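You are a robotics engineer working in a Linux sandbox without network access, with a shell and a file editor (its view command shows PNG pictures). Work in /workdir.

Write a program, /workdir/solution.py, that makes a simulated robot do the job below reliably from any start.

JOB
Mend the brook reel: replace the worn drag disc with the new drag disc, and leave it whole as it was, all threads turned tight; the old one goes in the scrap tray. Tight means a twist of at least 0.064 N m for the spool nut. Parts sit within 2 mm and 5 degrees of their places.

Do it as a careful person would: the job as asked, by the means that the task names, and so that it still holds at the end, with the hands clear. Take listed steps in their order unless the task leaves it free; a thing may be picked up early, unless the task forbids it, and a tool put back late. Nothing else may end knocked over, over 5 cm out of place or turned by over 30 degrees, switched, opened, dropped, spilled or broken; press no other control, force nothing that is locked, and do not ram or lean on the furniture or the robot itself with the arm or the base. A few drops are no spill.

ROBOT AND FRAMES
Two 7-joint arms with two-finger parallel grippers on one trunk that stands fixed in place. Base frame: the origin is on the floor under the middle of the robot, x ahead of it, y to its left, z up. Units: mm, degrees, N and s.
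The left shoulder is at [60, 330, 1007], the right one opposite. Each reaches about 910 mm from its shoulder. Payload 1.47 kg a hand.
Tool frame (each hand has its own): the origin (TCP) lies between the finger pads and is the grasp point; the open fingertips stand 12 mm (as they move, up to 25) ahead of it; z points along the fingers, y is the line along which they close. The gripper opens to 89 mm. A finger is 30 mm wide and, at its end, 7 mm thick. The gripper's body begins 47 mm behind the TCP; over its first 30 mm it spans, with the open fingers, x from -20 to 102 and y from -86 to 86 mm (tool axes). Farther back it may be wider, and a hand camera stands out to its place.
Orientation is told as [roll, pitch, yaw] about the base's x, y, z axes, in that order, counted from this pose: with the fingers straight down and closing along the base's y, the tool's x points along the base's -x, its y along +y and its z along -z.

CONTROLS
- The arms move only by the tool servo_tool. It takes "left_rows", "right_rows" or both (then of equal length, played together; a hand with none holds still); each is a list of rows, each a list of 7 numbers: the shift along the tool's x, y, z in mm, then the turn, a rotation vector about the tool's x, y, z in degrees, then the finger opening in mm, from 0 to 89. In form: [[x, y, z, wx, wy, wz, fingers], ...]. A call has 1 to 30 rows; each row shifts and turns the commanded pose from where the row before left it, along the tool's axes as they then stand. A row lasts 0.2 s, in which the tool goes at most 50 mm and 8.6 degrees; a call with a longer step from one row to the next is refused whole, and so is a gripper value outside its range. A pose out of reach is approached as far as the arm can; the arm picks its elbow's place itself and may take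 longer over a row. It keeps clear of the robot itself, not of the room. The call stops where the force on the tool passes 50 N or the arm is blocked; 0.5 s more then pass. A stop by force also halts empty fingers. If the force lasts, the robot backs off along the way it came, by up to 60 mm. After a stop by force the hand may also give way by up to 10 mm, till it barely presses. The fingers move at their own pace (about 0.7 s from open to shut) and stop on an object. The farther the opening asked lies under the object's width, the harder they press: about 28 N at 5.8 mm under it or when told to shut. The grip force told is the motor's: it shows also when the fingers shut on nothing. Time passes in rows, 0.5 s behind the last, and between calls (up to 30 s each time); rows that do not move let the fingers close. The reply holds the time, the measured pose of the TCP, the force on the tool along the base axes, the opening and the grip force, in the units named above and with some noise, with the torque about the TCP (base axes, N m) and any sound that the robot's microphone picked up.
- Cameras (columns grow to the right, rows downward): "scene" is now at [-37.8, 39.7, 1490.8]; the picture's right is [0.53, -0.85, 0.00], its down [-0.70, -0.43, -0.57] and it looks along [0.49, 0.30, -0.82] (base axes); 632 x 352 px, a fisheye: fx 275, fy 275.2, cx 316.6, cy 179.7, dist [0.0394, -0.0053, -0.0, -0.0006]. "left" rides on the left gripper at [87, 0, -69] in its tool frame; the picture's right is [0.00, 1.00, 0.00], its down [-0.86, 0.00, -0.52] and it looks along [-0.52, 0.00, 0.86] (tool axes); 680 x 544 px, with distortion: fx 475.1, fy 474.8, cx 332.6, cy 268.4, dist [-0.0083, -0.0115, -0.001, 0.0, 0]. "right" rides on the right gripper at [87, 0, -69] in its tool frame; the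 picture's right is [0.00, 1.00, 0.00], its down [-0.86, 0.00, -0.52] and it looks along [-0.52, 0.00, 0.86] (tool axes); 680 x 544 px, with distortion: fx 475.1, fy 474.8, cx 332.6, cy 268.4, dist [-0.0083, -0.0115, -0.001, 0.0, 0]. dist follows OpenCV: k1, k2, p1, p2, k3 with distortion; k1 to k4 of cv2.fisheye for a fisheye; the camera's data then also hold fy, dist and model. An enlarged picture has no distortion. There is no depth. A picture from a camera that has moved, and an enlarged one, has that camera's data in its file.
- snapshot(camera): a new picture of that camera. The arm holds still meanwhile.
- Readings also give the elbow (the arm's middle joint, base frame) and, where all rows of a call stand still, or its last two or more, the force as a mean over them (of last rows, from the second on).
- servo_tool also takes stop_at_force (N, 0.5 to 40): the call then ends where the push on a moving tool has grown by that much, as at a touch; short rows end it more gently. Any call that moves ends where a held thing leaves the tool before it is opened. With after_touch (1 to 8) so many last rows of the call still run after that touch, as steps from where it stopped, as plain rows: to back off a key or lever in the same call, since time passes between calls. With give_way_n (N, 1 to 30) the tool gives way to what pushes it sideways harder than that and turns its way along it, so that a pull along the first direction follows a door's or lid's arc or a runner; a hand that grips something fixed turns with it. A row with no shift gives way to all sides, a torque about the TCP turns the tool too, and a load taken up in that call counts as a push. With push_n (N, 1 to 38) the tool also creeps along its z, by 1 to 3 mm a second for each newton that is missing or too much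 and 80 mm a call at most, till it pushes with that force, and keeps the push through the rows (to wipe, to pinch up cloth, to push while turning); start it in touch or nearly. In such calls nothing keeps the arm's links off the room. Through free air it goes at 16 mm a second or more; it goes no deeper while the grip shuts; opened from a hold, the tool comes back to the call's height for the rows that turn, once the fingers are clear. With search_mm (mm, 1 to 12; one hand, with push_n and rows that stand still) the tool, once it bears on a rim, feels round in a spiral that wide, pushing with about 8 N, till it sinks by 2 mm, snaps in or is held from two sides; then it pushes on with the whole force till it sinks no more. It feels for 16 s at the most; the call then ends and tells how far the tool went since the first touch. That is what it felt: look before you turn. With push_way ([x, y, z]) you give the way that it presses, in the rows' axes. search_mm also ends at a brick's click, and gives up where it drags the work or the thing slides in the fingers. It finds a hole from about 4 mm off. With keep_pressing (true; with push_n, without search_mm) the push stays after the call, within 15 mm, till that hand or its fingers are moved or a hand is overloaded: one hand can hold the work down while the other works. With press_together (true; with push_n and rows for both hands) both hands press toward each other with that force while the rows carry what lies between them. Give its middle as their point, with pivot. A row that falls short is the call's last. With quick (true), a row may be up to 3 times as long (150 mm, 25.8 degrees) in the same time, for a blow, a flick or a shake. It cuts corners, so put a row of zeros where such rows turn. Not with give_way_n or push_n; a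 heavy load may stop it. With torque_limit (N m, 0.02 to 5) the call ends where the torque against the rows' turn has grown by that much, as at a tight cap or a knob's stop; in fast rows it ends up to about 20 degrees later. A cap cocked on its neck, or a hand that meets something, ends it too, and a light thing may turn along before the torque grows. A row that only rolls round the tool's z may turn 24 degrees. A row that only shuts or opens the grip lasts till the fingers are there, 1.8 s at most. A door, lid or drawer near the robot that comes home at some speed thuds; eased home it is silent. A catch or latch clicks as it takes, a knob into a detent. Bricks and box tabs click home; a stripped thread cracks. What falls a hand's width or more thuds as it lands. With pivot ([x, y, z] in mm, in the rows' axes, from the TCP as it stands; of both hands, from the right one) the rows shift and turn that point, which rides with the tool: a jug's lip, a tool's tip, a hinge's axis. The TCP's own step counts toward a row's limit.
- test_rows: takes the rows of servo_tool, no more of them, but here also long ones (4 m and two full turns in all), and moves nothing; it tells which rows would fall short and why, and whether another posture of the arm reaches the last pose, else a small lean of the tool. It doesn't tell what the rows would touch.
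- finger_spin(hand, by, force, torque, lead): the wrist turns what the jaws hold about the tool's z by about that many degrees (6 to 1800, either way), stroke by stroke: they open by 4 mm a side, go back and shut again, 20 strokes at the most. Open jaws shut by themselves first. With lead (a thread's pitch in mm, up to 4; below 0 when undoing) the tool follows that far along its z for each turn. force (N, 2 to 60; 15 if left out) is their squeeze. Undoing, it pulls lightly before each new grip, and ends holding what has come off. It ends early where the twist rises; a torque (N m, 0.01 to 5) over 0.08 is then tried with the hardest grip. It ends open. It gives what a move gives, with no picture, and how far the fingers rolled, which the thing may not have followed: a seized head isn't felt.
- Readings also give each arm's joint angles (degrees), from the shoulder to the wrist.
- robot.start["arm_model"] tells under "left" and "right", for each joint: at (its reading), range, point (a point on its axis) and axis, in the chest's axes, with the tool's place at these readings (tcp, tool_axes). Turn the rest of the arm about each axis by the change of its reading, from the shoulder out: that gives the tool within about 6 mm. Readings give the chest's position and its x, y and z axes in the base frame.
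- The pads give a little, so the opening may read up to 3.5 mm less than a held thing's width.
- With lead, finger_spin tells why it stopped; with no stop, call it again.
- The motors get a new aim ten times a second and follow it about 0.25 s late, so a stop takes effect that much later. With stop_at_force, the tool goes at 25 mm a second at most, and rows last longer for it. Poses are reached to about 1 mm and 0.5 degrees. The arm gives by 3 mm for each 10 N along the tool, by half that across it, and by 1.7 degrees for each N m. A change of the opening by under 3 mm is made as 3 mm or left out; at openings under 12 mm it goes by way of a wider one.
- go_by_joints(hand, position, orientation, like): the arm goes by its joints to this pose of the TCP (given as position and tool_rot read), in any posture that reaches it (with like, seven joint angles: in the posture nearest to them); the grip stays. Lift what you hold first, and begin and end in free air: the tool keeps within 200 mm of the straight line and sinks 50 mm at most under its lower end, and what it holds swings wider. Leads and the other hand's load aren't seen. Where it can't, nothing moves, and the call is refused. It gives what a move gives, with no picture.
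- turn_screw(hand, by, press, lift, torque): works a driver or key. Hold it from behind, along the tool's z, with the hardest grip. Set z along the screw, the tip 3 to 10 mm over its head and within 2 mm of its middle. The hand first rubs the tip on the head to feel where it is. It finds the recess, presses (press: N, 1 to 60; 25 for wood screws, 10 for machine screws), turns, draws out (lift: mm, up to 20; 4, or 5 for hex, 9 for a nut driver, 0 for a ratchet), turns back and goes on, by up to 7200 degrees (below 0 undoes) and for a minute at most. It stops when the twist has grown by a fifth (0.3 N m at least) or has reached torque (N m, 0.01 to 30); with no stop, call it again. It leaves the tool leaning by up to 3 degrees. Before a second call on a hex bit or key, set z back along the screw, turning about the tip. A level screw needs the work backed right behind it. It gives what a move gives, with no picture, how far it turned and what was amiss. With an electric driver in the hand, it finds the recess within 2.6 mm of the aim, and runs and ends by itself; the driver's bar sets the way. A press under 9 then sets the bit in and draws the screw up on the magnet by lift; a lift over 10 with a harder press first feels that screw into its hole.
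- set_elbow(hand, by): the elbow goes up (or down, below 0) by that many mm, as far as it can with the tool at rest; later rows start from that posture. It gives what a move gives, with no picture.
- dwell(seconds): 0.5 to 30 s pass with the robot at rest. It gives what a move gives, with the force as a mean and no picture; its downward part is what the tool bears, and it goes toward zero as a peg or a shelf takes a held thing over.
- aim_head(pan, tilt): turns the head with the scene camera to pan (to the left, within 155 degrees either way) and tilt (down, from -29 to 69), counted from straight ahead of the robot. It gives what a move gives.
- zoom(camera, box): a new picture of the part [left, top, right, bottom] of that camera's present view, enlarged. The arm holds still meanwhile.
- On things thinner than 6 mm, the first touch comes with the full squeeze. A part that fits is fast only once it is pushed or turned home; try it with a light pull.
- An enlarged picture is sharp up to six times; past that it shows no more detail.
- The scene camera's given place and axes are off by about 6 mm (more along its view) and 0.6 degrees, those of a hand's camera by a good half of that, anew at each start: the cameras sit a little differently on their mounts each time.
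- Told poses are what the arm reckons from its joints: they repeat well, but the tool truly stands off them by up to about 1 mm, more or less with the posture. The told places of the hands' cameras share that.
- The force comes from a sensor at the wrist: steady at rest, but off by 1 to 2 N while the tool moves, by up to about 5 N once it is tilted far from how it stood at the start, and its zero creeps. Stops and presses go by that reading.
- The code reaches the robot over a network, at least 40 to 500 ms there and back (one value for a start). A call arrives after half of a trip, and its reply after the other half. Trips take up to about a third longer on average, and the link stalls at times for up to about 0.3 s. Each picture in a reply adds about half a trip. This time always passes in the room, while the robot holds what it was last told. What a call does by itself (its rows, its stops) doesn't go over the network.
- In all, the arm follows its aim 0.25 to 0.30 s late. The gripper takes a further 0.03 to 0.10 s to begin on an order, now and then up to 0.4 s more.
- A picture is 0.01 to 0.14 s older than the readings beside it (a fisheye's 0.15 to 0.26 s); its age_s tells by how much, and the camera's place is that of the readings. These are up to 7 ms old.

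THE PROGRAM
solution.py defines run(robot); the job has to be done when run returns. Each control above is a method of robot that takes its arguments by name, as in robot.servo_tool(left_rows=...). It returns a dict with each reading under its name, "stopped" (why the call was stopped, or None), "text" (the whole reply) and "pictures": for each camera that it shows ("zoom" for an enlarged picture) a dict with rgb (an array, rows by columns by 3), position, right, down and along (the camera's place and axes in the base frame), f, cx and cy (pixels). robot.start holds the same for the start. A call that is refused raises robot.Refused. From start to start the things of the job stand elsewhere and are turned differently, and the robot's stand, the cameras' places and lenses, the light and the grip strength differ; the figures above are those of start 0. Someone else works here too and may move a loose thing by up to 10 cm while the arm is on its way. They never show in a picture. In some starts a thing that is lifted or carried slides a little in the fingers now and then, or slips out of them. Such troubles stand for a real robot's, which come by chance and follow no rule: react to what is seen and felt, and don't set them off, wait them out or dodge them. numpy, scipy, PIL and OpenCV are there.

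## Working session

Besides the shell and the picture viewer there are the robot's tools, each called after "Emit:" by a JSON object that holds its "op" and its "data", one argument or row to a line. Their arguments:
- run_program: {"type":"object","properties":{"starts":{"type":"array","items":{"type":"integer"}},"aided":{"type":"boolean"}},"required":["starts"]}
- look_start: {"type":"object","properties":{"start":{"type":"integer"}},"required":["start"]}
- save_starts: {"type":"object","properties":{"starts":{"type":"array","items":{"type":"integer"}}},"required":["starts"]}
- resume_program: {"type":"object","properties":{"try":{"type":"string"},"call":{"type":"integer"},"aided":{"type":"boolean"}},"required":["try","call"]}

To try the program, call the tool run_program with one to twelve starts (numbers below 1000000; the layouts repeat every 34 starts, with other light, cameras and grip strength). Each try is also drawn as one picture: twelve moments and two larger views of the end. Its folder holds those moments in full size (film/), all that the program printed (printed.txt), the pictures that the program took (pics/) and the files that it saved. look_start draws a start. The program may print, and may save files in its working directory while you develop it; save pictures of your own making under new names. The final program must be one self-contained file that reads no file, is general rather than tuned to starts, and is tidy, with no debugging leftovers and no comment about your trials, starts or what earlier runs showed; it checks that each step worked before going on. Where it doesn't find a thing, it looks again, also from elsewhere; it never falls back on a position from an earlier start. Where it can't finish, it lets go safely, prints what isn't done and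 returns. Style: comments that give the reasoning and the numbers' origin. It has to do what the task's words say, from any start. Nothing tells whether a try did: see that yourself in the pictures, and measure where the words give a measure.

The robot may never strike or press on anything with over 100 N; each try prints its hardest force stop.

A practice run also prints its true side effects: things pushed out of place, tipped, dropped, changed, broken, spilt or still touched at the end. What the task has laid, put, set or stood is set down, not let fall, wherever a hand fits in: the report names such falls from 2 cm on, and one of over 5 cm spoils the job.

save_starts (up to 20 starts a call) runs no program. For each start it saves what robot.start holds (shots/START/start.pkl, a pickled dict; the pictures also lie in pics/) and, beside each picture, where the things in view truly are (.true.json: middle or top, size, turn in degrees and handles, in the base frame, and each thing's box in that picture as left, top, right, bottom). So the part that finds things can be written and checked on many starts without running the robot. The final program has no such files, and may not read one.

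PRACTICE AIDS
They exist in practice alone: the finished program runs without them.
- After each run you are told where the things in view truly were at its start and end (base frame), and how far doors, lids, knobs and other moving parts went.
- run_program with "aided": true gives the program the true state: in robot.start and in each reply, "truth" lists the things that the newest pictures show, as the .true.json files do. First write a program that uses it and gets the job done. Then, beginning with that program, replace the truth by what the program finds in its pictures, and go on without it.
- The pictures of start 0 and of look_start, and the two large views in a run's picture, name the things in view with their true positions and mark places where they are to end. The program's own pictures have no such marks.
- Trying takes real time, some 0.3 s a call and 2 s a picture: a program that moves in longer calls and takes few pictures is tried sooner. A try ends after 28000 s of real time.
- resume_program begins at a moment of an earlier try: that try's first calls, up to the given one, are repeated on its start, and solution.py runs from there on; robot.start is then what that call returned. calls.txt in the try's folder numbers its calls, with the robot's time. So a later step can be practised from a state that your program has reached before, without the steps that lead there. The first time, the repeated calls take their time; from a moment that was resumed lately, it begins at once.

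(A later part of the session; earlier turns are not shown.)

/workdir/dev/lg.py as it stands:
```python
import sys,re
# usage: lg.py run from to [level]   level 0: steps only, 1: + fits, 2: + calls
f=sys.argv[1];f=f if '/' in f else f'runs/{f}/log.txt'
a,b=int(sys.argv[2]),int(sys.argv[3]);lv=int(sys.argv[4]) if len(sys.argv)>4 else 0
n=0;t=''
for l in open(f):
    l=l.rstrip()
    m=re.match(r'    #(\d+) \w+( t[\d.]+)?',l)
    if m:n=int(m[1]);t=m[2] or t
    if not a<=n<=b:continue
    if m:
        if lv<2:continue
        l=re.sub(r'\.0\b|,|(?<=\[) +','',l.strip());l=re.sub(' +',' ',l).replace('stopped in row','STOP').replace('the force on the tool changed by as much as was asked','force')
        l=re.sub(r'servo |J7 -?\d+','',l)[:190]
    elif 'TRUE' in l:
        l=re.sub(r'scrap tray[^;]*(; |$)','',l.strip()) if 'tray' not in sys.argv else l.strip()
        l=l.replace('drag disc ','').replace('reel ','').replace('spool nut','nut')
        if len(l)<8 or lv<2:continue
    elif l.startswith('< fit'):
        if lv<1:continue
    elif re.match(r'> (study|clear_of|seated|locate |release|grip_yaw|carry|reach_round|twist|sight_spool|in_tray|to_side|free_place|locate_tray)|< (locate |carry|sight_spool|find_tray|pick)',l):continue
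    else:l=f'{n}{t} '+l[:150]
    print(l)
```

Emit:
{"op": "run_program", "data": {
  "starts": [0,14,32,17],
  "aided": true
}}

```text
start 0: the program ran to its end; ended at 665 s after 480 calls; force stops 0; side effects: fr frame tipped; fr frame was pushed out of place; picture: runs/017_start0/film.png
truly, at the start (base frame, mm): new drag disc middle [662.0, -185.0, 734.0], turned 69.0 degrees; reel spool middle [710.0, -55.0, 759.0], turned -130.0 degrees; spool nut middle [710.0, -55.0, 775.0], turned -90.0 degrees; scrap tray top [649.0, 141.0, 734.0], turned -73.0 degrees; paste tub middle [610.0, 340.0, 746.0], turned -78.0 degrees; scrap tray middle [649.0, 141.0, 741.0], turned -73.0 degrees; exhaust header middle [616.0, -405.0, 745.0], turned -80.0 degrees; leader packet middle [700.0, 334.0, 744.0], turned -98.0 degrees
truly, at the end (base frame, mm): reel spool middle [641.0, -16.0, 761.0], turned -89.0 degrees; worn drag disc middle [651.0, 140.0, 738.0], turned -60.0 degrees; scrap tray top [649.0, 141.0, 734.0], turned -73.0 degrees; paste tub middle [610.0, 340.0, 746.0], turned -78.0 degrees; exhaust header middle [616.0, -405.0, 745.0], turned -80.0 degrees; wind deflector middle [615.0, -484.0, 739.0], turned -104.0 degrees; leader packet middle [700.0, 334.0, 744.0], turned -98.0 degrees; brown carton right bottom flap middle [608.0, 510.0, 734.0], turned to -0.0 degrees (shut 90.0, open 0.0); roll cage middle [700.0, -390.0, 753.0], turned -85.0 degrees; brown carton back bottom flap middle [604.0, 540.0, 741.0], turned to 0.0 degrees (shut 90.0, open 0.0); scrap tray middle [649.0, 141.0, 741.0], turned -73.0 degrees; racing seat middle [700.0, -475.0, 747.0], turned -100.0 degrees; small wing middle [608.0, -570.0, 738.0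], turned -95.0 degrees; brown carton right wall middle [685.0, 510.0, 734.0], turned to 2.0 degrees (shut 90.0, open 0.0); brown carton back wall middle [685.0, 540.0, 741.0], turned to 178.0 degrees (shut 90.0, open 0.0); fuel tank middle [700.0, -560.0, 737.0], turned -82.0 degrees
truly, parts that move: brown carton right bottom flap turns from 90 (shut) to 0 (open) degrees: -0 at the start, -0 to -0 on the way, -0 at the end; brown carton back bottom flap turns from 90 (shut) to 0 (open) degrees: 0 at the start, 0 to 0 on the way, 0 at the end; brown carton right wall turns from 90 (shut) to 0 (open) degrees: 2 at the start, 2 to 2 on the way, 2 at the end; brown carton back wall turns from 90 (shut) to 0 (open) degrees: 178 at the start, 178 to 178 on the way, 178 at the end; brown carton back top flap turns from 90 (shut) to 0 (open) degrees: 0 at the start, 0 to 0 on the way, 0 at the end; brown carton right top flap turns from 90 (shut) to 0 (open) degrees: -0 at the start, -0 to -0 on the way, -0 at the end
Trying again: the new drag disc does not go onto the spindle.
Trying again: the new drag disc does not go onto the spindle.
Trying again: the new drag disc is not in the fingers.
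Trying again: the spool does not go onto the spindle.
Trying again: the spool does not go onto the spindle.
Trying again: the spool nut does not go onto the spindle.
Trying again: the spool nut does not go onto the spindle.
Stopped: the spool nut was not found. Not done: turn the spool nut on tight.
real s 1026 cpu 15

start 14: the program ran to its end; ended at 458 s after 234 calls; force stops 0; side effects: none; picture: runs/017_start14/film.png
truly, at the start (base frame, mm): new drag disc middle [796.0, 181.0, 734.0], turned 164.0 degrees; reel spool middle [710.0, 95.0, 759.0], turned -130.0 degrees; spool nut middle [710.0, 95.0, 775.0], turned -90.0 degrees; scrap tray top [648.0, 231.0, 734.0], turned -76.0 degrees; exhaust header middle [616.0, -255.0, 745.0], turned -80.0 degrees; roll cage middle [700.0, -240.0, 753.0], turned -85.0 degrees; reel frame middle [716.0, 95.0, 754.0], turned -90.0 degrees; wind deflector middle [615.0, -334.0, 739.0], turned -104.0 degrees; racing seat middle [700.0, -325.0, 747.0], turned -100.0 degrees; scrap tray middle [648.0, 231.0, 741.0], turned -76.0 degrees; parachute pack middle [795.0, -240.0, 739.0], turned -75.0 degrees; small wing middle [608.0, -420.0, 738.0], turned -95.0 degrees; paste tub middle [610.0, 490.0, 746.0], turned -78.0 degrees
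truly, at the end (base frame, mm): new drag disc middle [708.0, 157.0, 734.0], turned 160.0 degrees; reel spool middle [673.0, -8.0, 748.0], turned -142.0 degrees; spool nut middle [634.0, 94.0, 739.0], turned -101.0 degrees; worn drag disc middle [649.0, 232.0, 738.0], turned -85.0 degrees; scrap tray top [648.0, 231.0, 734.0], turned -76.0 degrees; wind deflector middle [615.0, -334.0, 739.0], turned -104.0 degrees; exhaust header middle [616.0, -255.0, 745.0], turned -80.0 degrees; small wing middle [608.0, -420.0, 738.0], turned -95.0 degrees; paste tub middle [610.0, 490.0, 746.0], turned -78.0 degrees; scrap tray middle [648.0, 231.0, 741.0], turned -76.0 degrees; racing seat middle [700.0, -325.0, 747.0], turned -100.0 degrees; roll cage middle [700.0, -240.0, 753.0], turned -85.0 degrees; fuel tank middle [700.0, -410.0, 737.0], turned -82.0 degrees; leader packet middle [700.0, 484.0, 744.0], turned -98.0 degrees; thin wheel middle [795.0, -327.0, 751.0], turned -90.0 degrees; thin wheel middle [795.0, -399.0, 751.0], turned -90.0 degrees
truly, parts that move: brown carton right bottom flap turns from 90 (shut) to 0 (open) degrees: -0 at the start, -0 to -0 on the way, -0 at the end
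Trying again: the new drag disc does not go onto the spindle.
Trying again: the new drag disc does not go onto the spindle.
Stopped: the left arm was stopped: stopped in row 7 (left hand): the held thing left the tool; the commanded pose is now the measured one. Not done: fit the new drag disc; fit the spool; turn the spool nut on tight.
real s 681 cpu 6

start 32: the program ran to its end; ended at 554 s after 332 calls; force stops 0; side effects: none; picture: runs/017_start32/film.png
truly, at the start (base frame, mm): new drag disc middle [749.0, 0.0, 734.0], turned 133.0 degrees; reel spool middle [710.0, 95.0, 759.0], turned -130.0 degrees; spool nut middle [710.0, 95.0, 775.0], turned -90.0 degrees; scrap tray top [629.0, 318.0, 734.0], turned -83.0 degrees; exhaust header middle [616.0, -255.0, 745.0], turned -80.0 degrees; roll cage middle [700.0, -240.0, 753.0], turned -85.0 degrees; reel frame middle [716.0, 95.0, 754.0], turned -90.0 degrees; wind deflector middle [615.0, -334.0, 739.0], turned -104.0 degrees; scrap tray middle [629.0, 318.0, 741.0], turned -83.0 degrees; racing seat middle [700.0, -325.0, 747.0], turned -100.0 degrees
truly, at the end (base frame, mm): reel spool middle [711.0, 95.0, 759.0], turned -133.0 degrees; spool nut middle [711.0, 95.0, 775.0], turned 0.0 degrees; worn drag disc middle [629.0, 319.0, 738.0], turned -76.0 degrees; scrap tray top [630.0, 318.0, 734.0], turned -83.0 degrees; wind deflector middle [615.0, -334.0, 739.0], turned -104.0 degrees; exhaust header middle [616.0, -255.0, 745.0], turned -80.0 degrees; scrap tray middle [630.0, 318.0, 741.0], turned -83.0 degrees; small wing middle [608.0, -420.0, 738.0], turned -95.0 degrees; paste tub middle [610.0, 490.0, 746.0], turned -78.0 degrees; racing seat middle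 [700.0, -325.0, 747.0], turned -100.0 degrees; roll cage middle [700.0, -240.0, 753.0], turned -85.0 degrees; fuel tank middle [700.0, -410.0, 737.0], turned -82.0 degrees; leader packet middle [700.0, 484.0, 744.0], turned -98.0 degrees; thin wheel middle [795.0, -327.0, 751.0], turned -90.0 degrees; thin wheel middle [795.0, -399.0, 751.0], turned -90.0 degrees; parachute pack middle [795.0, -240.0, 739.0], turned -75.0 degrees
truly, parts that move: brown carton right bottom flap turns from 90 (shut) to 0 (open) degrees: -0 at the start, -0 to -0 on the way, -0 at the end; brown carton right wall turns from 90 (shut) to 0 (open) degrees: 2 at the start, 2 to 2 on the way, 2 at the end
Trying again: the spool is not in the fingers.
Trying again: the spool nut is not in the fingers.
The reel is mended.
real s 888 cpu 8

start 17: the program ran to its end; ended at 619 s after 417 calls; force stops 0; side effects: none; picture: runs/017_start17/film.png
truly, at the start (base frame, mm): new drag disc middle [710.0, -136.0, 734.0], turned -70.0 degrees; reel spool middle [710.0, -55.0, 759.0], turned -130.0 degrees; spool nut middle [710.0, -55.0, 775.0], turned -90.0 degrees; scrap tray top [676.0, 154.0, 734.0], turned -75.0 degrees; paste tub middle [610.0, 340.0, 746.0], turned -78.0 degrees; scrap tray middle [676.0, 154.0, 741.0], turned -75.0 degrees; exhaust header middle [616.0, -405.0, 745.0], turned -80.0 degrees; leader packet middle [700.0, 334.0, 744.0], turned -98.0 degrees
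truly, at the end (base frame, mm): reel spool middle [711.0, -55.0, 759.0], turned -132.0 degrees; spool nut middle [712.0, -55.0, 775.0], turned 9.0 degrees; worn drag disc middle [678.0, 155.0, 738.0], turned -60.0 degrees; scrap tray top [677.0, 154.0, 734.0], turned -75.0 degrees; paste tub middle [610.0, 340.0, 746.0], turned -78.0 degrees; exhaust header middle [616.0, -405.0, 745.0], turned -80.0 degrees; wind deflector middle [615.0, -484.0, 739.0], turned -104.0 degrees; leader packet middle [700.0, 334.0, 744.0], turned -98.0 degrees; roll cage middle [700.0, -390.0, 753.0], turned -85.0 degrees; brown carton back bottom flap middle [604.0, 540.0, 741.0], turned to 0.0 degrees (shut 90.0, open 0.0); scrap tray middle [677.0, 154.0, 741.0], turned -75.0 degrees; racing seat middle [700.0, -475.0, 747.0], turned -100.0 degrees; small wing middle [608.0, -570.0, 738.0], turned -95.0 degrees; brown carton back wall middle [685.0, 540.0, 741.0], turned to 178.0 degrees (shut 90.0, open 0.0); fuel tank middle [700.0, -560.0, 737.0], turned -82.0 degrees; nymph case middle [800.0, 338.0, 743.0], turned -84.0 degrees
truly, parts that move: brown carton right bottom flap turns from 90 (shut) to 0 (open) degrees: -0 at the start, -0 to -0 on the way, -0 at the end; brown carton back bottom flap turns from 90 (shut) to 0 (open) degrees: 0 at the start, 0 to 0 on the way, 0 at the end; brown carton right wall turns from 90 (shut) to 0 (open) degrees: 2 at the start, 2 to 2 on the way, 2 at the end; brown carton back wall turns from 90 (shut) to 0 (open) degrees: 178 at the start, 178 to 178 on the way, 178 at the end; brown carton back top flap turns from 90 (shut) to 0 (open) degrees: 0 at the start, 0 to 0 on the way, 0 at the end; brown carton right top flap turns from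 90 (shut) to 0 (open) degrees: -0 at the start, -0 to -0 on the way, -0 at the end
The reel is mended.
real s 969 cpu 9
```

```bash
cd /workdir; for s in 0 14 32 17; do echo == $s; python3 dev/lg.py 017_start$s 0 999 0 | grep -E 'calibrate \[|> thread_on|! (thread_on|pick|put_down|unscrew|screw_down)|> screw_down|foot' | cut -c1-130; done
```

```text
== 0
21 t22.6 < calibrate [2.  2.7 2.2] [-4.6  0.2  1.5] P(710.0 -56.3 770.8 y-130.1 t0.0) 0.077
26 t35.6 < calibrate [2.  0.5 6.2] [-4.2  0.5  1.6] P(710.1 -56.2 766.1 y-130.1 t0.0) 0.078
26 t35.6 < foot_direction [710.1 -56.2 735.1] = -179.85
32 t44.6 < calibrate [-3.1  2.9 -2. ] [-3.2  1.   4.7] P(710.1 -56.2 766.1 y-130.1 t0.0) 0.049
204 t304.7 > thread_on right 20.00 A
215 t322.9 ! thread_on Mishap('the new drag disc does not go onto the spindle')
230 t343.1 > thread_on right 20.00 A
237 t357.9 ! thread_on Mishap('the new drag disc does not go onto the spindle')
252 t377.8 > thread_on right 20.00 A
259 t386.0 ! thread_on Mishap('the new drag disc is not in the fingers')
282 t408.6 > thread_on right 36.00 A
293 t426.4 ! thread_on Mishap('the spool does not go onto the spindle')
309 t450.1 > thread_on right 36.00 A
318 t466.4 ! thread_on Mishap('the spool does not go onto the spindle')
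333 t487.3 > thread_on right 36.00 A
359 t520.1 > thread_on right 60.30 A
369 t531.1 ! thread_on Mishap('the spool nut does not go onto the spindle')
384 t550.0 > thread_on right 60.30 A
391 t558.9 ! thread_on Mishap('the spool nut does not go onto the spindle')
== 14
20 t31.3 < calibrate [-0.7  1.5  1.8] [ 1.5 -0.1  2.6] P(709.7 94.9 757.9 y-130.2 t0.0) 0.089
25 t44.2 < calibrate [-0.9  5.7 -5.3] [1.3 0.8 1.9] P(709.7 94.9 766.2 y-130.1 t0.0) 0.082
25 t44.2 < foot_direction [709.7  94.9 735.2] = -179.80
31 t54.9 < calibrate [0.3 2.6 2.4] [-0.7  2.3 -2.8] P(709.7 94.9 766.2 y-130.1 t0.0) 0.079
196 t378.6 > thread_on left 20.00 A
205 t399.6 ! thread_on Mishap('the new drag disc does not go onto the spindle')
221 t427.8 > thread_on left 20.00 A
230 t449.0 ! thread_on Mishap('the new drag disc does not go onto the spindle')
== 32
20 t24.1 < calibrate [-1.8  0.8  0.1] [7.1 2.9 5.8] P(710.6 94.0 756.3 y-130.3 t0.0) 0.086
25 t34.8 < calibrate [-1.6  5.9 -8.4] [6.8 2.2 5.8] P(710.6 94.0 766.3 y-130.3 t0.0) 0.086
25 t34.8 < foot_direction [710.6  94.  735.3] = 179.83
31 t44.6 < calibrate [3.4 0.8 1.8] [1.3 1.7 3.6] P(710.6 94.0 766.3 y-130.3 t0.0) 0.083
152 t253.2 ! put_down Mishap('the spool is not in the fingers')
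192 t307.3 > thread_on left 20.00 A
217 t344.6 > thread_on left 36.00 A
242 t379.4 ! pick Mishap('the spool nut is not in the fingers')
259 t399.1 > thread_on left 60.30 A
269 t414.4 > screw_down
== 17
21 t25.9 < calibrate [-1.6 -4.7 -2.6] [-0.6  2.2  0.2] P(710.2 -55.3 759.8 y-130.1 t0.0) 0.104
26 t36.1 < calibrate [-1.6 -1.2 -8.2] [-0.5  2.2  0.1] P(710.2 -55.3 766.4 y-130.1 t0.0) 0.103
26 t36.1 < foot_direction [710.2 -55.3 735.4] = -179.76
32 t46.0 < calibrate [-0.7  0.4 -6.3] [ 1.9  2.2 -2.9] P(710.2 -55.3 766.4 y-130.1 t0.0) 0.025
198 t315.5 > thread_on right 20.00 A
221 t349.1 > thread_on right 36.00 A
247 t385.0 > thread_on right 60.30 A
254 t394.5 > screw_down
282 t433.7 > screw_down
322 t499.3 > screw_down
344 t524.7 > screw_down
366 t548.9 > screw_down
392 t583.0 > screw_down
```

```bash
cd /workdir && ls && wc -l src/*.py && cat src/10_head.py src/20_parts.py src/30_vision.py
```

```text
__pycache__
build.sh
dev
pics
runs
shots
solution.py
src
start0
   71 src/10_head.py
   38 src/20_parts.py
  266 src/30_vision.py
  168 src/40_arm.py
  202 src/50_bench.py
  351 src/60_job.py
 1096 total
"""Mend the brook reel: change its drag disc and leave the reel whole and tight."""
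from dataclasses import dataclass

import cv2
import numpy as np
from scipy.ndimage import gaussian_filter1d
from scipy.optimize import least_squares
from scipy.spatial.transform import Rotation

UP = np.array([0.0, 0.0, 1.0])


def turn(axis, degrees):
    """Rotation matrix about an axis of any length."""
    axis = np.asarray(axis, float)
    return Rotation.from_rotvec(axis / np.linalg.norm(axis) * degrees, degrees=True).as_matrix()


def from_rotvec(degrees):
    return Rotation.from_rotvec(degrees, degrees=True).as_matrix()


def to_rotvec(matrix):
    return Rotation.from_matrix(matrix).as_rotvec(degrees=True)


def wrap(degrees):
    return (degrees + 180.0) % 360.0 - 180.0


def heading(degrees):
    """Level unit vector at that angle from the base's x."""
    return np.array([np.cos(np.radians(degrees)), np.sin(np.radians(degrees)), 0.0])


def apart(a, b):
    """Distance of two points seen from above."""
    return float(np.hypot(a[0] - b[0], a[1] - b[1]))


@dataclass
class Pose:
    """A rigid frame. A part's frame lies in the middle of its top face, with z out of that face."""
    R: np.ndarray
    t: np.ndarray

    def __matmul__(self, other):
        return Pose(self.R @ other.R, self.R @ other.t + self.t)

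    def inverse(self):
        return Pose(self.R.T, -self.R.T @ self.t)

    def apply(self, points):
        return np.asarray(points, float) @ self.R.T + self.t

    def shifted(self, by):
        return Pose(self.R, self.t + by)

    @property
    def tilt(self):
        return float(np.degrees(np.arccos(np.clip(self.R[2, 2], -1, 1))))

    @property
    def yaw(self):
        return float(np.degrees(np.arctan2(self.R[1, 0], self.R[0, 0])))


def upright(point, yaw=0.0):
    return Pose(turn(UP, yaw), np.array(point, float))




# Sizes are in mm. Widths are what the fingers read on the parts; circles and heights are measured
# in enlarged pictures of this make of reel. No position is given here: all are found by looking.
@dataclass(eq=False)
class Part:
    name: str
    width: float        # across the rim that the fingers take
    height: float       # from its foot to its top face
    seat: float         # height of its top face over the bench when it sits in the reel
    tone: tuple         # weights of R, G and B that set its face off from what is around
    rings: np.ndarray   # circles on its face: x, y, radius, sign of the tone's step outward, wall
    shade: tuple = (0.0, np.inf)    # range of its face's brightness, as a share of the ground's
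    depth: float = 0.0  # how far the fingertips go down its side
    spare: float = 0.0  # how much wider than it the fingers open


def dots(count, first, orbit, radius):
    """Dark dots printed round the spool's face; the knob stands in the place of dot 0."""
    return [(*(orbit * heading(k * 360 / count)[:2]), radius, 1, 0) for k in range(first, count)]


# A wall (+1 a rim, -1 a hole) has nearly its face's colour, so only edges that hide it are used.
# The nut is taken by its upper half, so that the fingertips pass over the spool's knob (top at 48).
NUT = Part("spool nut", 15.6, 18.0, 54.0, (1, -1, 0), np.array([(0, 0, 7.23, -1, 0)]), depth=9.5, spare=9.0)
# The spool is held by its 6 mm flange with 10 mm to spare, still 5 mm over the cradle's lugs.
SPOOL = Part("spool", 59.5, 25.0, 36.0, (1, 0, 0), np.array(dots(12, 1, 23.4, 3.12) + dots(10, 0, 14.45, 2.34)),
             depth=16.0, spare=12.0)
# Between the frame's pillars the fingers have room to open 4 mm a side round a disc.
NEW = Part("new drag disc", 29.5, 8.0, 20.0, (1, 0, -0.5), np.array([(0, 0, 14.0, -1, 1), (0, 0, 3.2, 1, -1)]),
           shade=(0.55, np.inf), depth=6.7, spare=8.0)
WORN = Part("worn drag disc", 29.5, 8.0, 20.0, (0.4, 0.6, 0), np.array([(0, 0, 14.0, 1, 1)]),
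            shade=(0.0, 0.62), depth=6.7, spare=8.0)
SPINDLE = Part("spindle", 4.0, 31.0, 43.0, (0.2, 0.3, 0.5), np.array([(0, 0, 1.0, -1, 0)]))   # its bright tip
KNOB_HEIGHT = 12.0      # over the spool's face
THREAD_TURNS = 6.0      # 4.2 mm of thread at the 0.7 mm pitch of an M4
TIGHT = 0.064           # N m, from the job
TRAY_SIZE, TRAY_HEIGHT, TRAY_WALL = (100.0, 80.0), 22.0, 4.0


def camera_pose(picture):
    return Pose(np.array([picture[k] for k in ("right", "down", "along")], float).T,
                np.array(picture["position"], float))


def project(lens, camera, points):
    """Pixels of base-frame points, by OpenCV's lens model; points far off the axis get -1."""
    q = camera.inverse().apply(points)
    x, y = np.moveaxis(q[..., :2] / np.maximum(q[..., 2:], 1e-3), -1, 0)
    k1, k2, p1, p2, k3 = lens.get("dist", (0, 0, 0, 0, 0))
    r2 = np.minimum(x * x + y * y, 2.0)
    gain = 1 + r2 * (k1 + r2 * (k2 + r2 * k3))
    u = lens["f"] * (x * gain + 2 * p1 * x * y + p2 * (r2 + 2 * x * x)) + lens["cx"]
    v = lens.get("fy", lens["f"]) * (y * gain + p1 * (r2 + 2 * y * y) + 2 * p2 * x * y) + lens["cy"]
    return np.where((r2 < 2.0)[..., None], np.stack([u, v], -1), -1).astype(np.float32)


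class View:
    """One picture of a hand camera, with the camera's pose put right by its calibrated mount."""

    def __init__(self, picture, mount):
        self.picture = picture
        self.rgb = np.asarray(picture["rgb"], np.float32)
        self.told = camera_pose(picture)
        self.camera = self.told @ mount

    def grain(self, point):
        """Millimetres that one pixel covers at a point."""
        return float(np.linalg.norm(point - self.camera.t) / self.picture["f"])

    def meet(self, point, height):
        """Where the line of sight through a point passes a height."""
        sight = point - self.camera.t
        return point + sight * (height - point[2]) / sight[2]

    def sample(self, points, spacing=0.0):
        """Colours at a 2-D array of points, blurred to suit their spacing; NaN outside the picture."""
        blur = 0.5 * spacing / self.grain(points.reshape(-1, 3).mean(0))
        rgb = cv2.GaussianBlur(self.rgb, (0, 0), blur) if blur > 0.6 else self.rgb
        pixels = project(self.picture, self.camera, points)
        return cv2.remap(rgb, pixels, None, cv2.INTER_LINEAR, borderValue=(np.nan,) * 3)

    def plan(self, plane, half, spacing):
        """The picture laid flat on a plane, where circles are round: its points and their colours."""
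        steps = np.arange(-half, half + spacing / 2, spacing)
        x, y = np.meshgrid(steps, steps)
        points = plane.apply(np.stack([x, y, np.zeros_like(x)], -1))
        return points, self.sample(points, spacing)

    def colour(self, pose, radius):
        """Median colour along a circle round a pose."""
        circle = pose.apply([[radius * heading(angle) for angle in range(0, 360, 6)]])
        return np.median(np.nan_to_num(self.sample(circle)[0]), axis=0)


def ring_points(part, gap, eye):
    """Points about gap apart on those of the part's edges that are clean as seen from eye (part frame).

    Returns each point's circle and its outward direction.
    """
    counts = np.maximum(24, (2 * np.pi * part.rings[:, 2] / gap).astype(int))
    angles = np.concatenate([np.arange(n) * 2 * np.pi / n for n in counts])
    rings, outward = np.repeat(part.rings, counts, axis=0), np.stack([np.cos(angles), np.sin(angles)], -1)
    # A wall that is seen under less than 0.1 rad is too thin in the picture to shift the edge much.
    wall_seen = rings[:, 4] * (outward @ eye[:2] - rings[:, 2]) > 0.1 * eye[2]
    return rings[~wall_seen], outward[~wall_seen]


def trace(view, part, pose, reach):
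    """Find each circle's edge within reach of where the pose puts it.

    Returns the rays to the edge points (camera frame), their circles, and how many were sought.
    """
    rings, outward = ring_points(part, 0.8, pose.inverse().apply(view.camera.t))
    step = max(0.04, view.grain(pose.t) / 3)
    offsets = np.arange(-reach - 8 * step, reach + 8.5 * step, step)

    def at(offset):
        flat = rings[:, None, :2] + outward[:, None] * (rings[:, 2:3] + offset)[..., None]
        return pose.apply(np.concatenate([flat, np.zeros_like(flat[..., :1])], -1))

    tone = view.sample(at(offsets[None])) @ np.array(part.tone, np.float32)
    slope = np.nan_to_num(gaussian_filter1d(tone, 2.5, axis=1, order=1) * rings[:, 3:4])
    best = slope[:, 8:-8].argmax(1) + 8
    before, peak, after = (slope[np.arange(len(best)), best + k] for k in (-1, 0, 1))
    # A slope of 1 is a step of some 8 grey levels, which is above the grain of these cameras.
    found = (peak > 1.0) & (peak >= before) & (peak >= after)
    nudge = 0.5 * (after - before) / np.maximum(2 * peak - before - after, 1e-6)
    edges = at((offsets[best] + step * np.clip(nudge, -0.5, 0.5))[:, None])[:, 0]
    return view.camera.inverse().apply(edges[found]), rings[found], len(rings)


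def misfit(camera, pose, rays, rings):
    """How far (mm) each ray meets the part's face from its circle."""
    eye = pose.inverse() @ camera
    rays = rays @ eye.R.T
    hits = eye.t[:2] - rays[:, :2] * (eye.t[2] / rays[:, 2:])
    return np.linalg.norm(hits - rings[:, :2], axis=1) - rings[:, 2]


def fit(views, part, guess, free_height=False, free_tilt=False):
    """Fit the part's circles to the edges in the views. Returns its pose and the share of edge that fits."""
    free = np.array([True, True, free_height, free_tilt, free_tilt, part is SPOOL])
    slack = max(0.15, 0.5 * max(view.grain(guess.t) for view in views))
    reach = min(2.0, part.width / 8)
    pose = guess

    def moved(values):
        step = np.zeros(6)
        step[free] = values
        return pose @ Pose(from_rotvec(step[3:]), step[:3])

    def errors(values):
        trial = moved(values)
        return np.concatenate([misfit(v.camera, trial, rays, rings) for v, (rays, rings, _) in zip(views, edges)])

    for width in (reach, max(reach / 2, 3 * slack), 3 * slack):
        if min(pose.inverse().apply(view.camera.t)[2] for view in views) < 10:
            return pose, 0.0            # the face is turned away from a camera
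        edges = [trace(view, part, pose, width) for view in views]
        if sum(len(rays) for rays, _, _ in edges) < 12:
            return pose, 0.0
        result = least_squares(errors, np.zeros(free.sum()), loss="cauchy", f_scale=max(slack, width / 4),
                               max_nfev=30)
        pose = moved(result.x)
    return pose, float(np.sum(np.abs(result.fun) < 1.5 * slack) / sum(n for _, _, n in edges))


def spot(view, part, plane, half, count=3):
    """Likely poses of a part whose face lies in a plane, within half of that plane's origin.

    Each place is scored by how well the tone's gradient points across the part's circles there.
    """
    spacing = max(min(0.3, part.width / 30), view.grain(plane.t), half / 450)
    points, rgb = view.plan(plane, half + part.width / 2, spacing)
    tone = cv2.GaussianBlur(rgb @ np.array(part.tone, np.float32), (0, 0), 1.0)
    slope = np.nan_to_num(np.stack(np.gradient(tone)[::-1]))
    slope /= np.hypot(*slope) + 3.0          # faint edges count nearly as much as glaring ones
    rings, outward = ring_points(part, spacing, plane.inverse().apply(view.camera.t))
    size = int(part.width / 2 / spacing) + 2

    def stencil(yaw):
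        spin = turn(UP, yaw)[:2, :2]
        cells = np.rint((rings[:, :2] + outward * rings[:, 2:3]) @ spin.T / spacing).astype(int) + size
        kernels = np.zeros((2, 2 * size + 1, 2 * size + 1), np.float32)
        for kernel, weights in zip(kernels, (outward @ spin.T * rings[:, 3:4]).T):
            np.add.at(kernel, (cells[:, 1], cells[:, 0]), weights / len(rings))
        return kernels

    # The spool's outer dots repeat every 30 degrees; that places it, and its turn is settled after.
    yaws = range(0, 30, 4) if part is SPOOL else [0]
    score = np.max([sum(cv2.filter2D(s, -1, k) for s, k in zip(slope, stencil(yaw))) for yaw in yaws], axis=0)
    score[:size], score[-size:], score[:, :size], score[:, -size:] = -1, -1, -1, -1
    poses = []
    for _ in range(count):
        row, column = np.unravel_index(score.argmax(), score.shape)
        if score[row, column] < 0.1:
            break
        pose = Pose(plane.R, points[row, column])
        if part is SPOOL:
            patch = slope[:, row - size:row + size + 1, column - size:column + size + 1]
            yaw = max(range(0, 360, 2), key=lambda angle: np.sum(patch * stencil(angle)))
            pose = pose @ upright((0, 0, 0), yaw)
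        poses.append(pose)
        cv2.circle(score, (int(column), int(row)), size // 2, -1, -1)
    return poses


def has_shade(view, part, pose):
    """Tell the light cork disc from the dark worn one by their green, against the ground's."""
    face, ground = (view.colour(pose, share * part.width)[1] + 1 for share in (0.25, 0.75))
    return part.shade[0] <= face / ground <= part.shade[1]


def candidates(view, part, plane, half, count=3):
    """Poses near a plane at which a part fits the view at least roughly, the best first."""
    fits = [fit([view], part, pose, free_height=part is not SPINDLE) for pose in spot(view, part, plane, half, count)]
    fits = [(pose, share) for pose, share in fits if share > 0.35 and has_shade(view, part, pose)]
    return [pose for pose, _ in sorted(fits, key=lambda found: -found[1])]


def triangulate(views, poses):
    """The point nearest to the lines of sight from each view to its pose."""
    sights = [(pose.t - view.camera.t) / np.linalg.norm(pose.t - view.camera.t) for view, pose in zip(views, poses)]
    across = [np.eye(3) - np.outer(sight, sight) for sight in sights]
    return np.linalg.solve(sum(across), sum(a @ view.camera.t for a, view in zip(across, views)))


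def calibrate(sightings, guess, known=False):
    """The camera's true seat on its mount, from (view, pose) pairs of the spool in the reel.

    Turning the wrist between the views shows where the camera sits across the tool. Along the tool
    only a known height shows it, so the guess must have the spool's true height.
    Returns the mount (camera frame), the spool's pose and the median misfit in mm.
    """
    edges = [trace(view, SPOOL, pose, 0.5)[:2] for view, pose in sightings]
    # The mounts are told to sit within some 4 mm and 0.4 degrees; that holds what the views leave open.
    spread = np.array([4, 4, 4, 0.4, 0.4, 0.4, 50, 50, 50])

    def unpack(x):
        return Pose(from_rotvec(x[3:6]), x[:3]), guess if known else guess @ upright((x[6], x[7], 0), x[8])

    def errors(x):
        mount, pose = unpack(x)
        return np.concatenate([misfit(view.told @ mount, pose, *edge) for (view, _), edge in zip(sightings, edges)]
                              + [0.2 * x / spread])

    rough = least_squares(errors, np.zeros(9), loss="soft_l1")
    result = least_squares(errors, rough.x, loss="cauchy", f_scale=0.2)
    return *unpack(result.x), float(np.median(np.abs(result.fun)))


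def foot_direction(views, point):
    """Direction from the spindle to the reel's foot; point is the middle of the white cradle plate.

    The plate's edges give four directions, and the grey foot lies across one of them, 45 mm out.
    Of views from several sides the brightest counts, since the spool hides a part of the plate in each.
    """
    edges = 0j
    for view in views:
        points, rgb = view.plan(upright(point), 65, 0.5)
        down, across = np.nan_to_num(np.gradient(cv2.GaussianBlur(rgb.min(-1), (0, 0), 1.5)))
        slope = (across + 1j * down) * (np.linalg.norm(points - point, axis=-1) > 40)
        edges += np.sum(np.abs(slope) ** 2 * np.exp(4j * np.angle(slope)))

    def whiteness(angle):
        strip = upright(point, angle).apply([[(45, y, 0) for y in range(-30, 31, 2)]])
        return np.max([np.nan_to_num(view.sample(strip).min(-1)) for view in views], axis=0).mean()

    return min((wrap(np.degrees(np.angle(edges)) / 4 + 90 * k) for k in range(4)), key=whiteness)


def find_tray(view, point, half):
    """Pose of the floor of the orange tray (x along it), if it shows whole near a point on the bench."""
    spacing = 1.5
    points, rgb = view.plan(upright(point + UP * TRAY_HEIGHT * 0.7), half, spacing)
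    red, green, blue = np.moveaxis(np.nan_to_num(rgb), -1, 0)
    # Redder than the gold spool, yellower than the nut, and stronger in colour than wood or cork.
    orange = (red > 1.35 * green) & (green > 1.25 * blue) & (red > 2.9 * blue) & (red > 50)
    orange = cv2.morphologyEx(orange.astype(np.uint8), cv2.MORPH_OPEN, np.ones((2, 2), np.uint8))
    orange = cv2.morphologyEx(orange, cv2.MORPH_CLOSE, np.ones((5, 5), np.uint8))
    for outline in cv2.findContours(orange, cv2.RETR_EXTERNAL, cv2.CHAIN_APPROX_SIMPLE)[0]:
        centre, sides, angle = cv2.minAreaRect(outline)
        excess = np.sort(sides)[::-1] * spacing - TRAY_SIZE
        filled = cv2.contourArea(outline) > 0.6 * sides[0] * sides[1]
        # Seen aslant, its near wall adds to the outline.
        if filled and excess.min() > -9 and excess.max() < 18:
            middle = points[0, 0, :2] + spacing * np.array(centre)
            return upright((*middle, point[2] + TRAY_WALL), angle + (0 if sides[0] > sides[1] else 90))
    return None


def free_room(view, point, half):
    """Points of the bench round a point, and how far each is from anything that is not bare green mat."""
    spacing = 2.0
    points, rgb = view.plan(upright(point), half, spacing)
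    rgb = np.nan_to_num(rgb)
    hue = rgb / (rgb.sum(-1, keepdims=True) + 1)        # shadows leave this nearly alone
    green = (hue[..., 1] > hue[..., 0] + 0.05) & (hue[..., 1] > hue[..., 2] - 0.03)
    if not green.any():
        return points, np.zeros(green.shape)
    bare = np.linalg.norm(hue - np.median(hue[green], axis=0), axis=-1) < 0.06
    bare = cv2.medianBlur(np.pad(bare, 1).astype(np.uint8), 5)     # drops the mat's grid lines
    return points, spacing * cv2.distanceTransform(bare, cv2.DIST_L2, 5)[1:-1, 1:-1]
```

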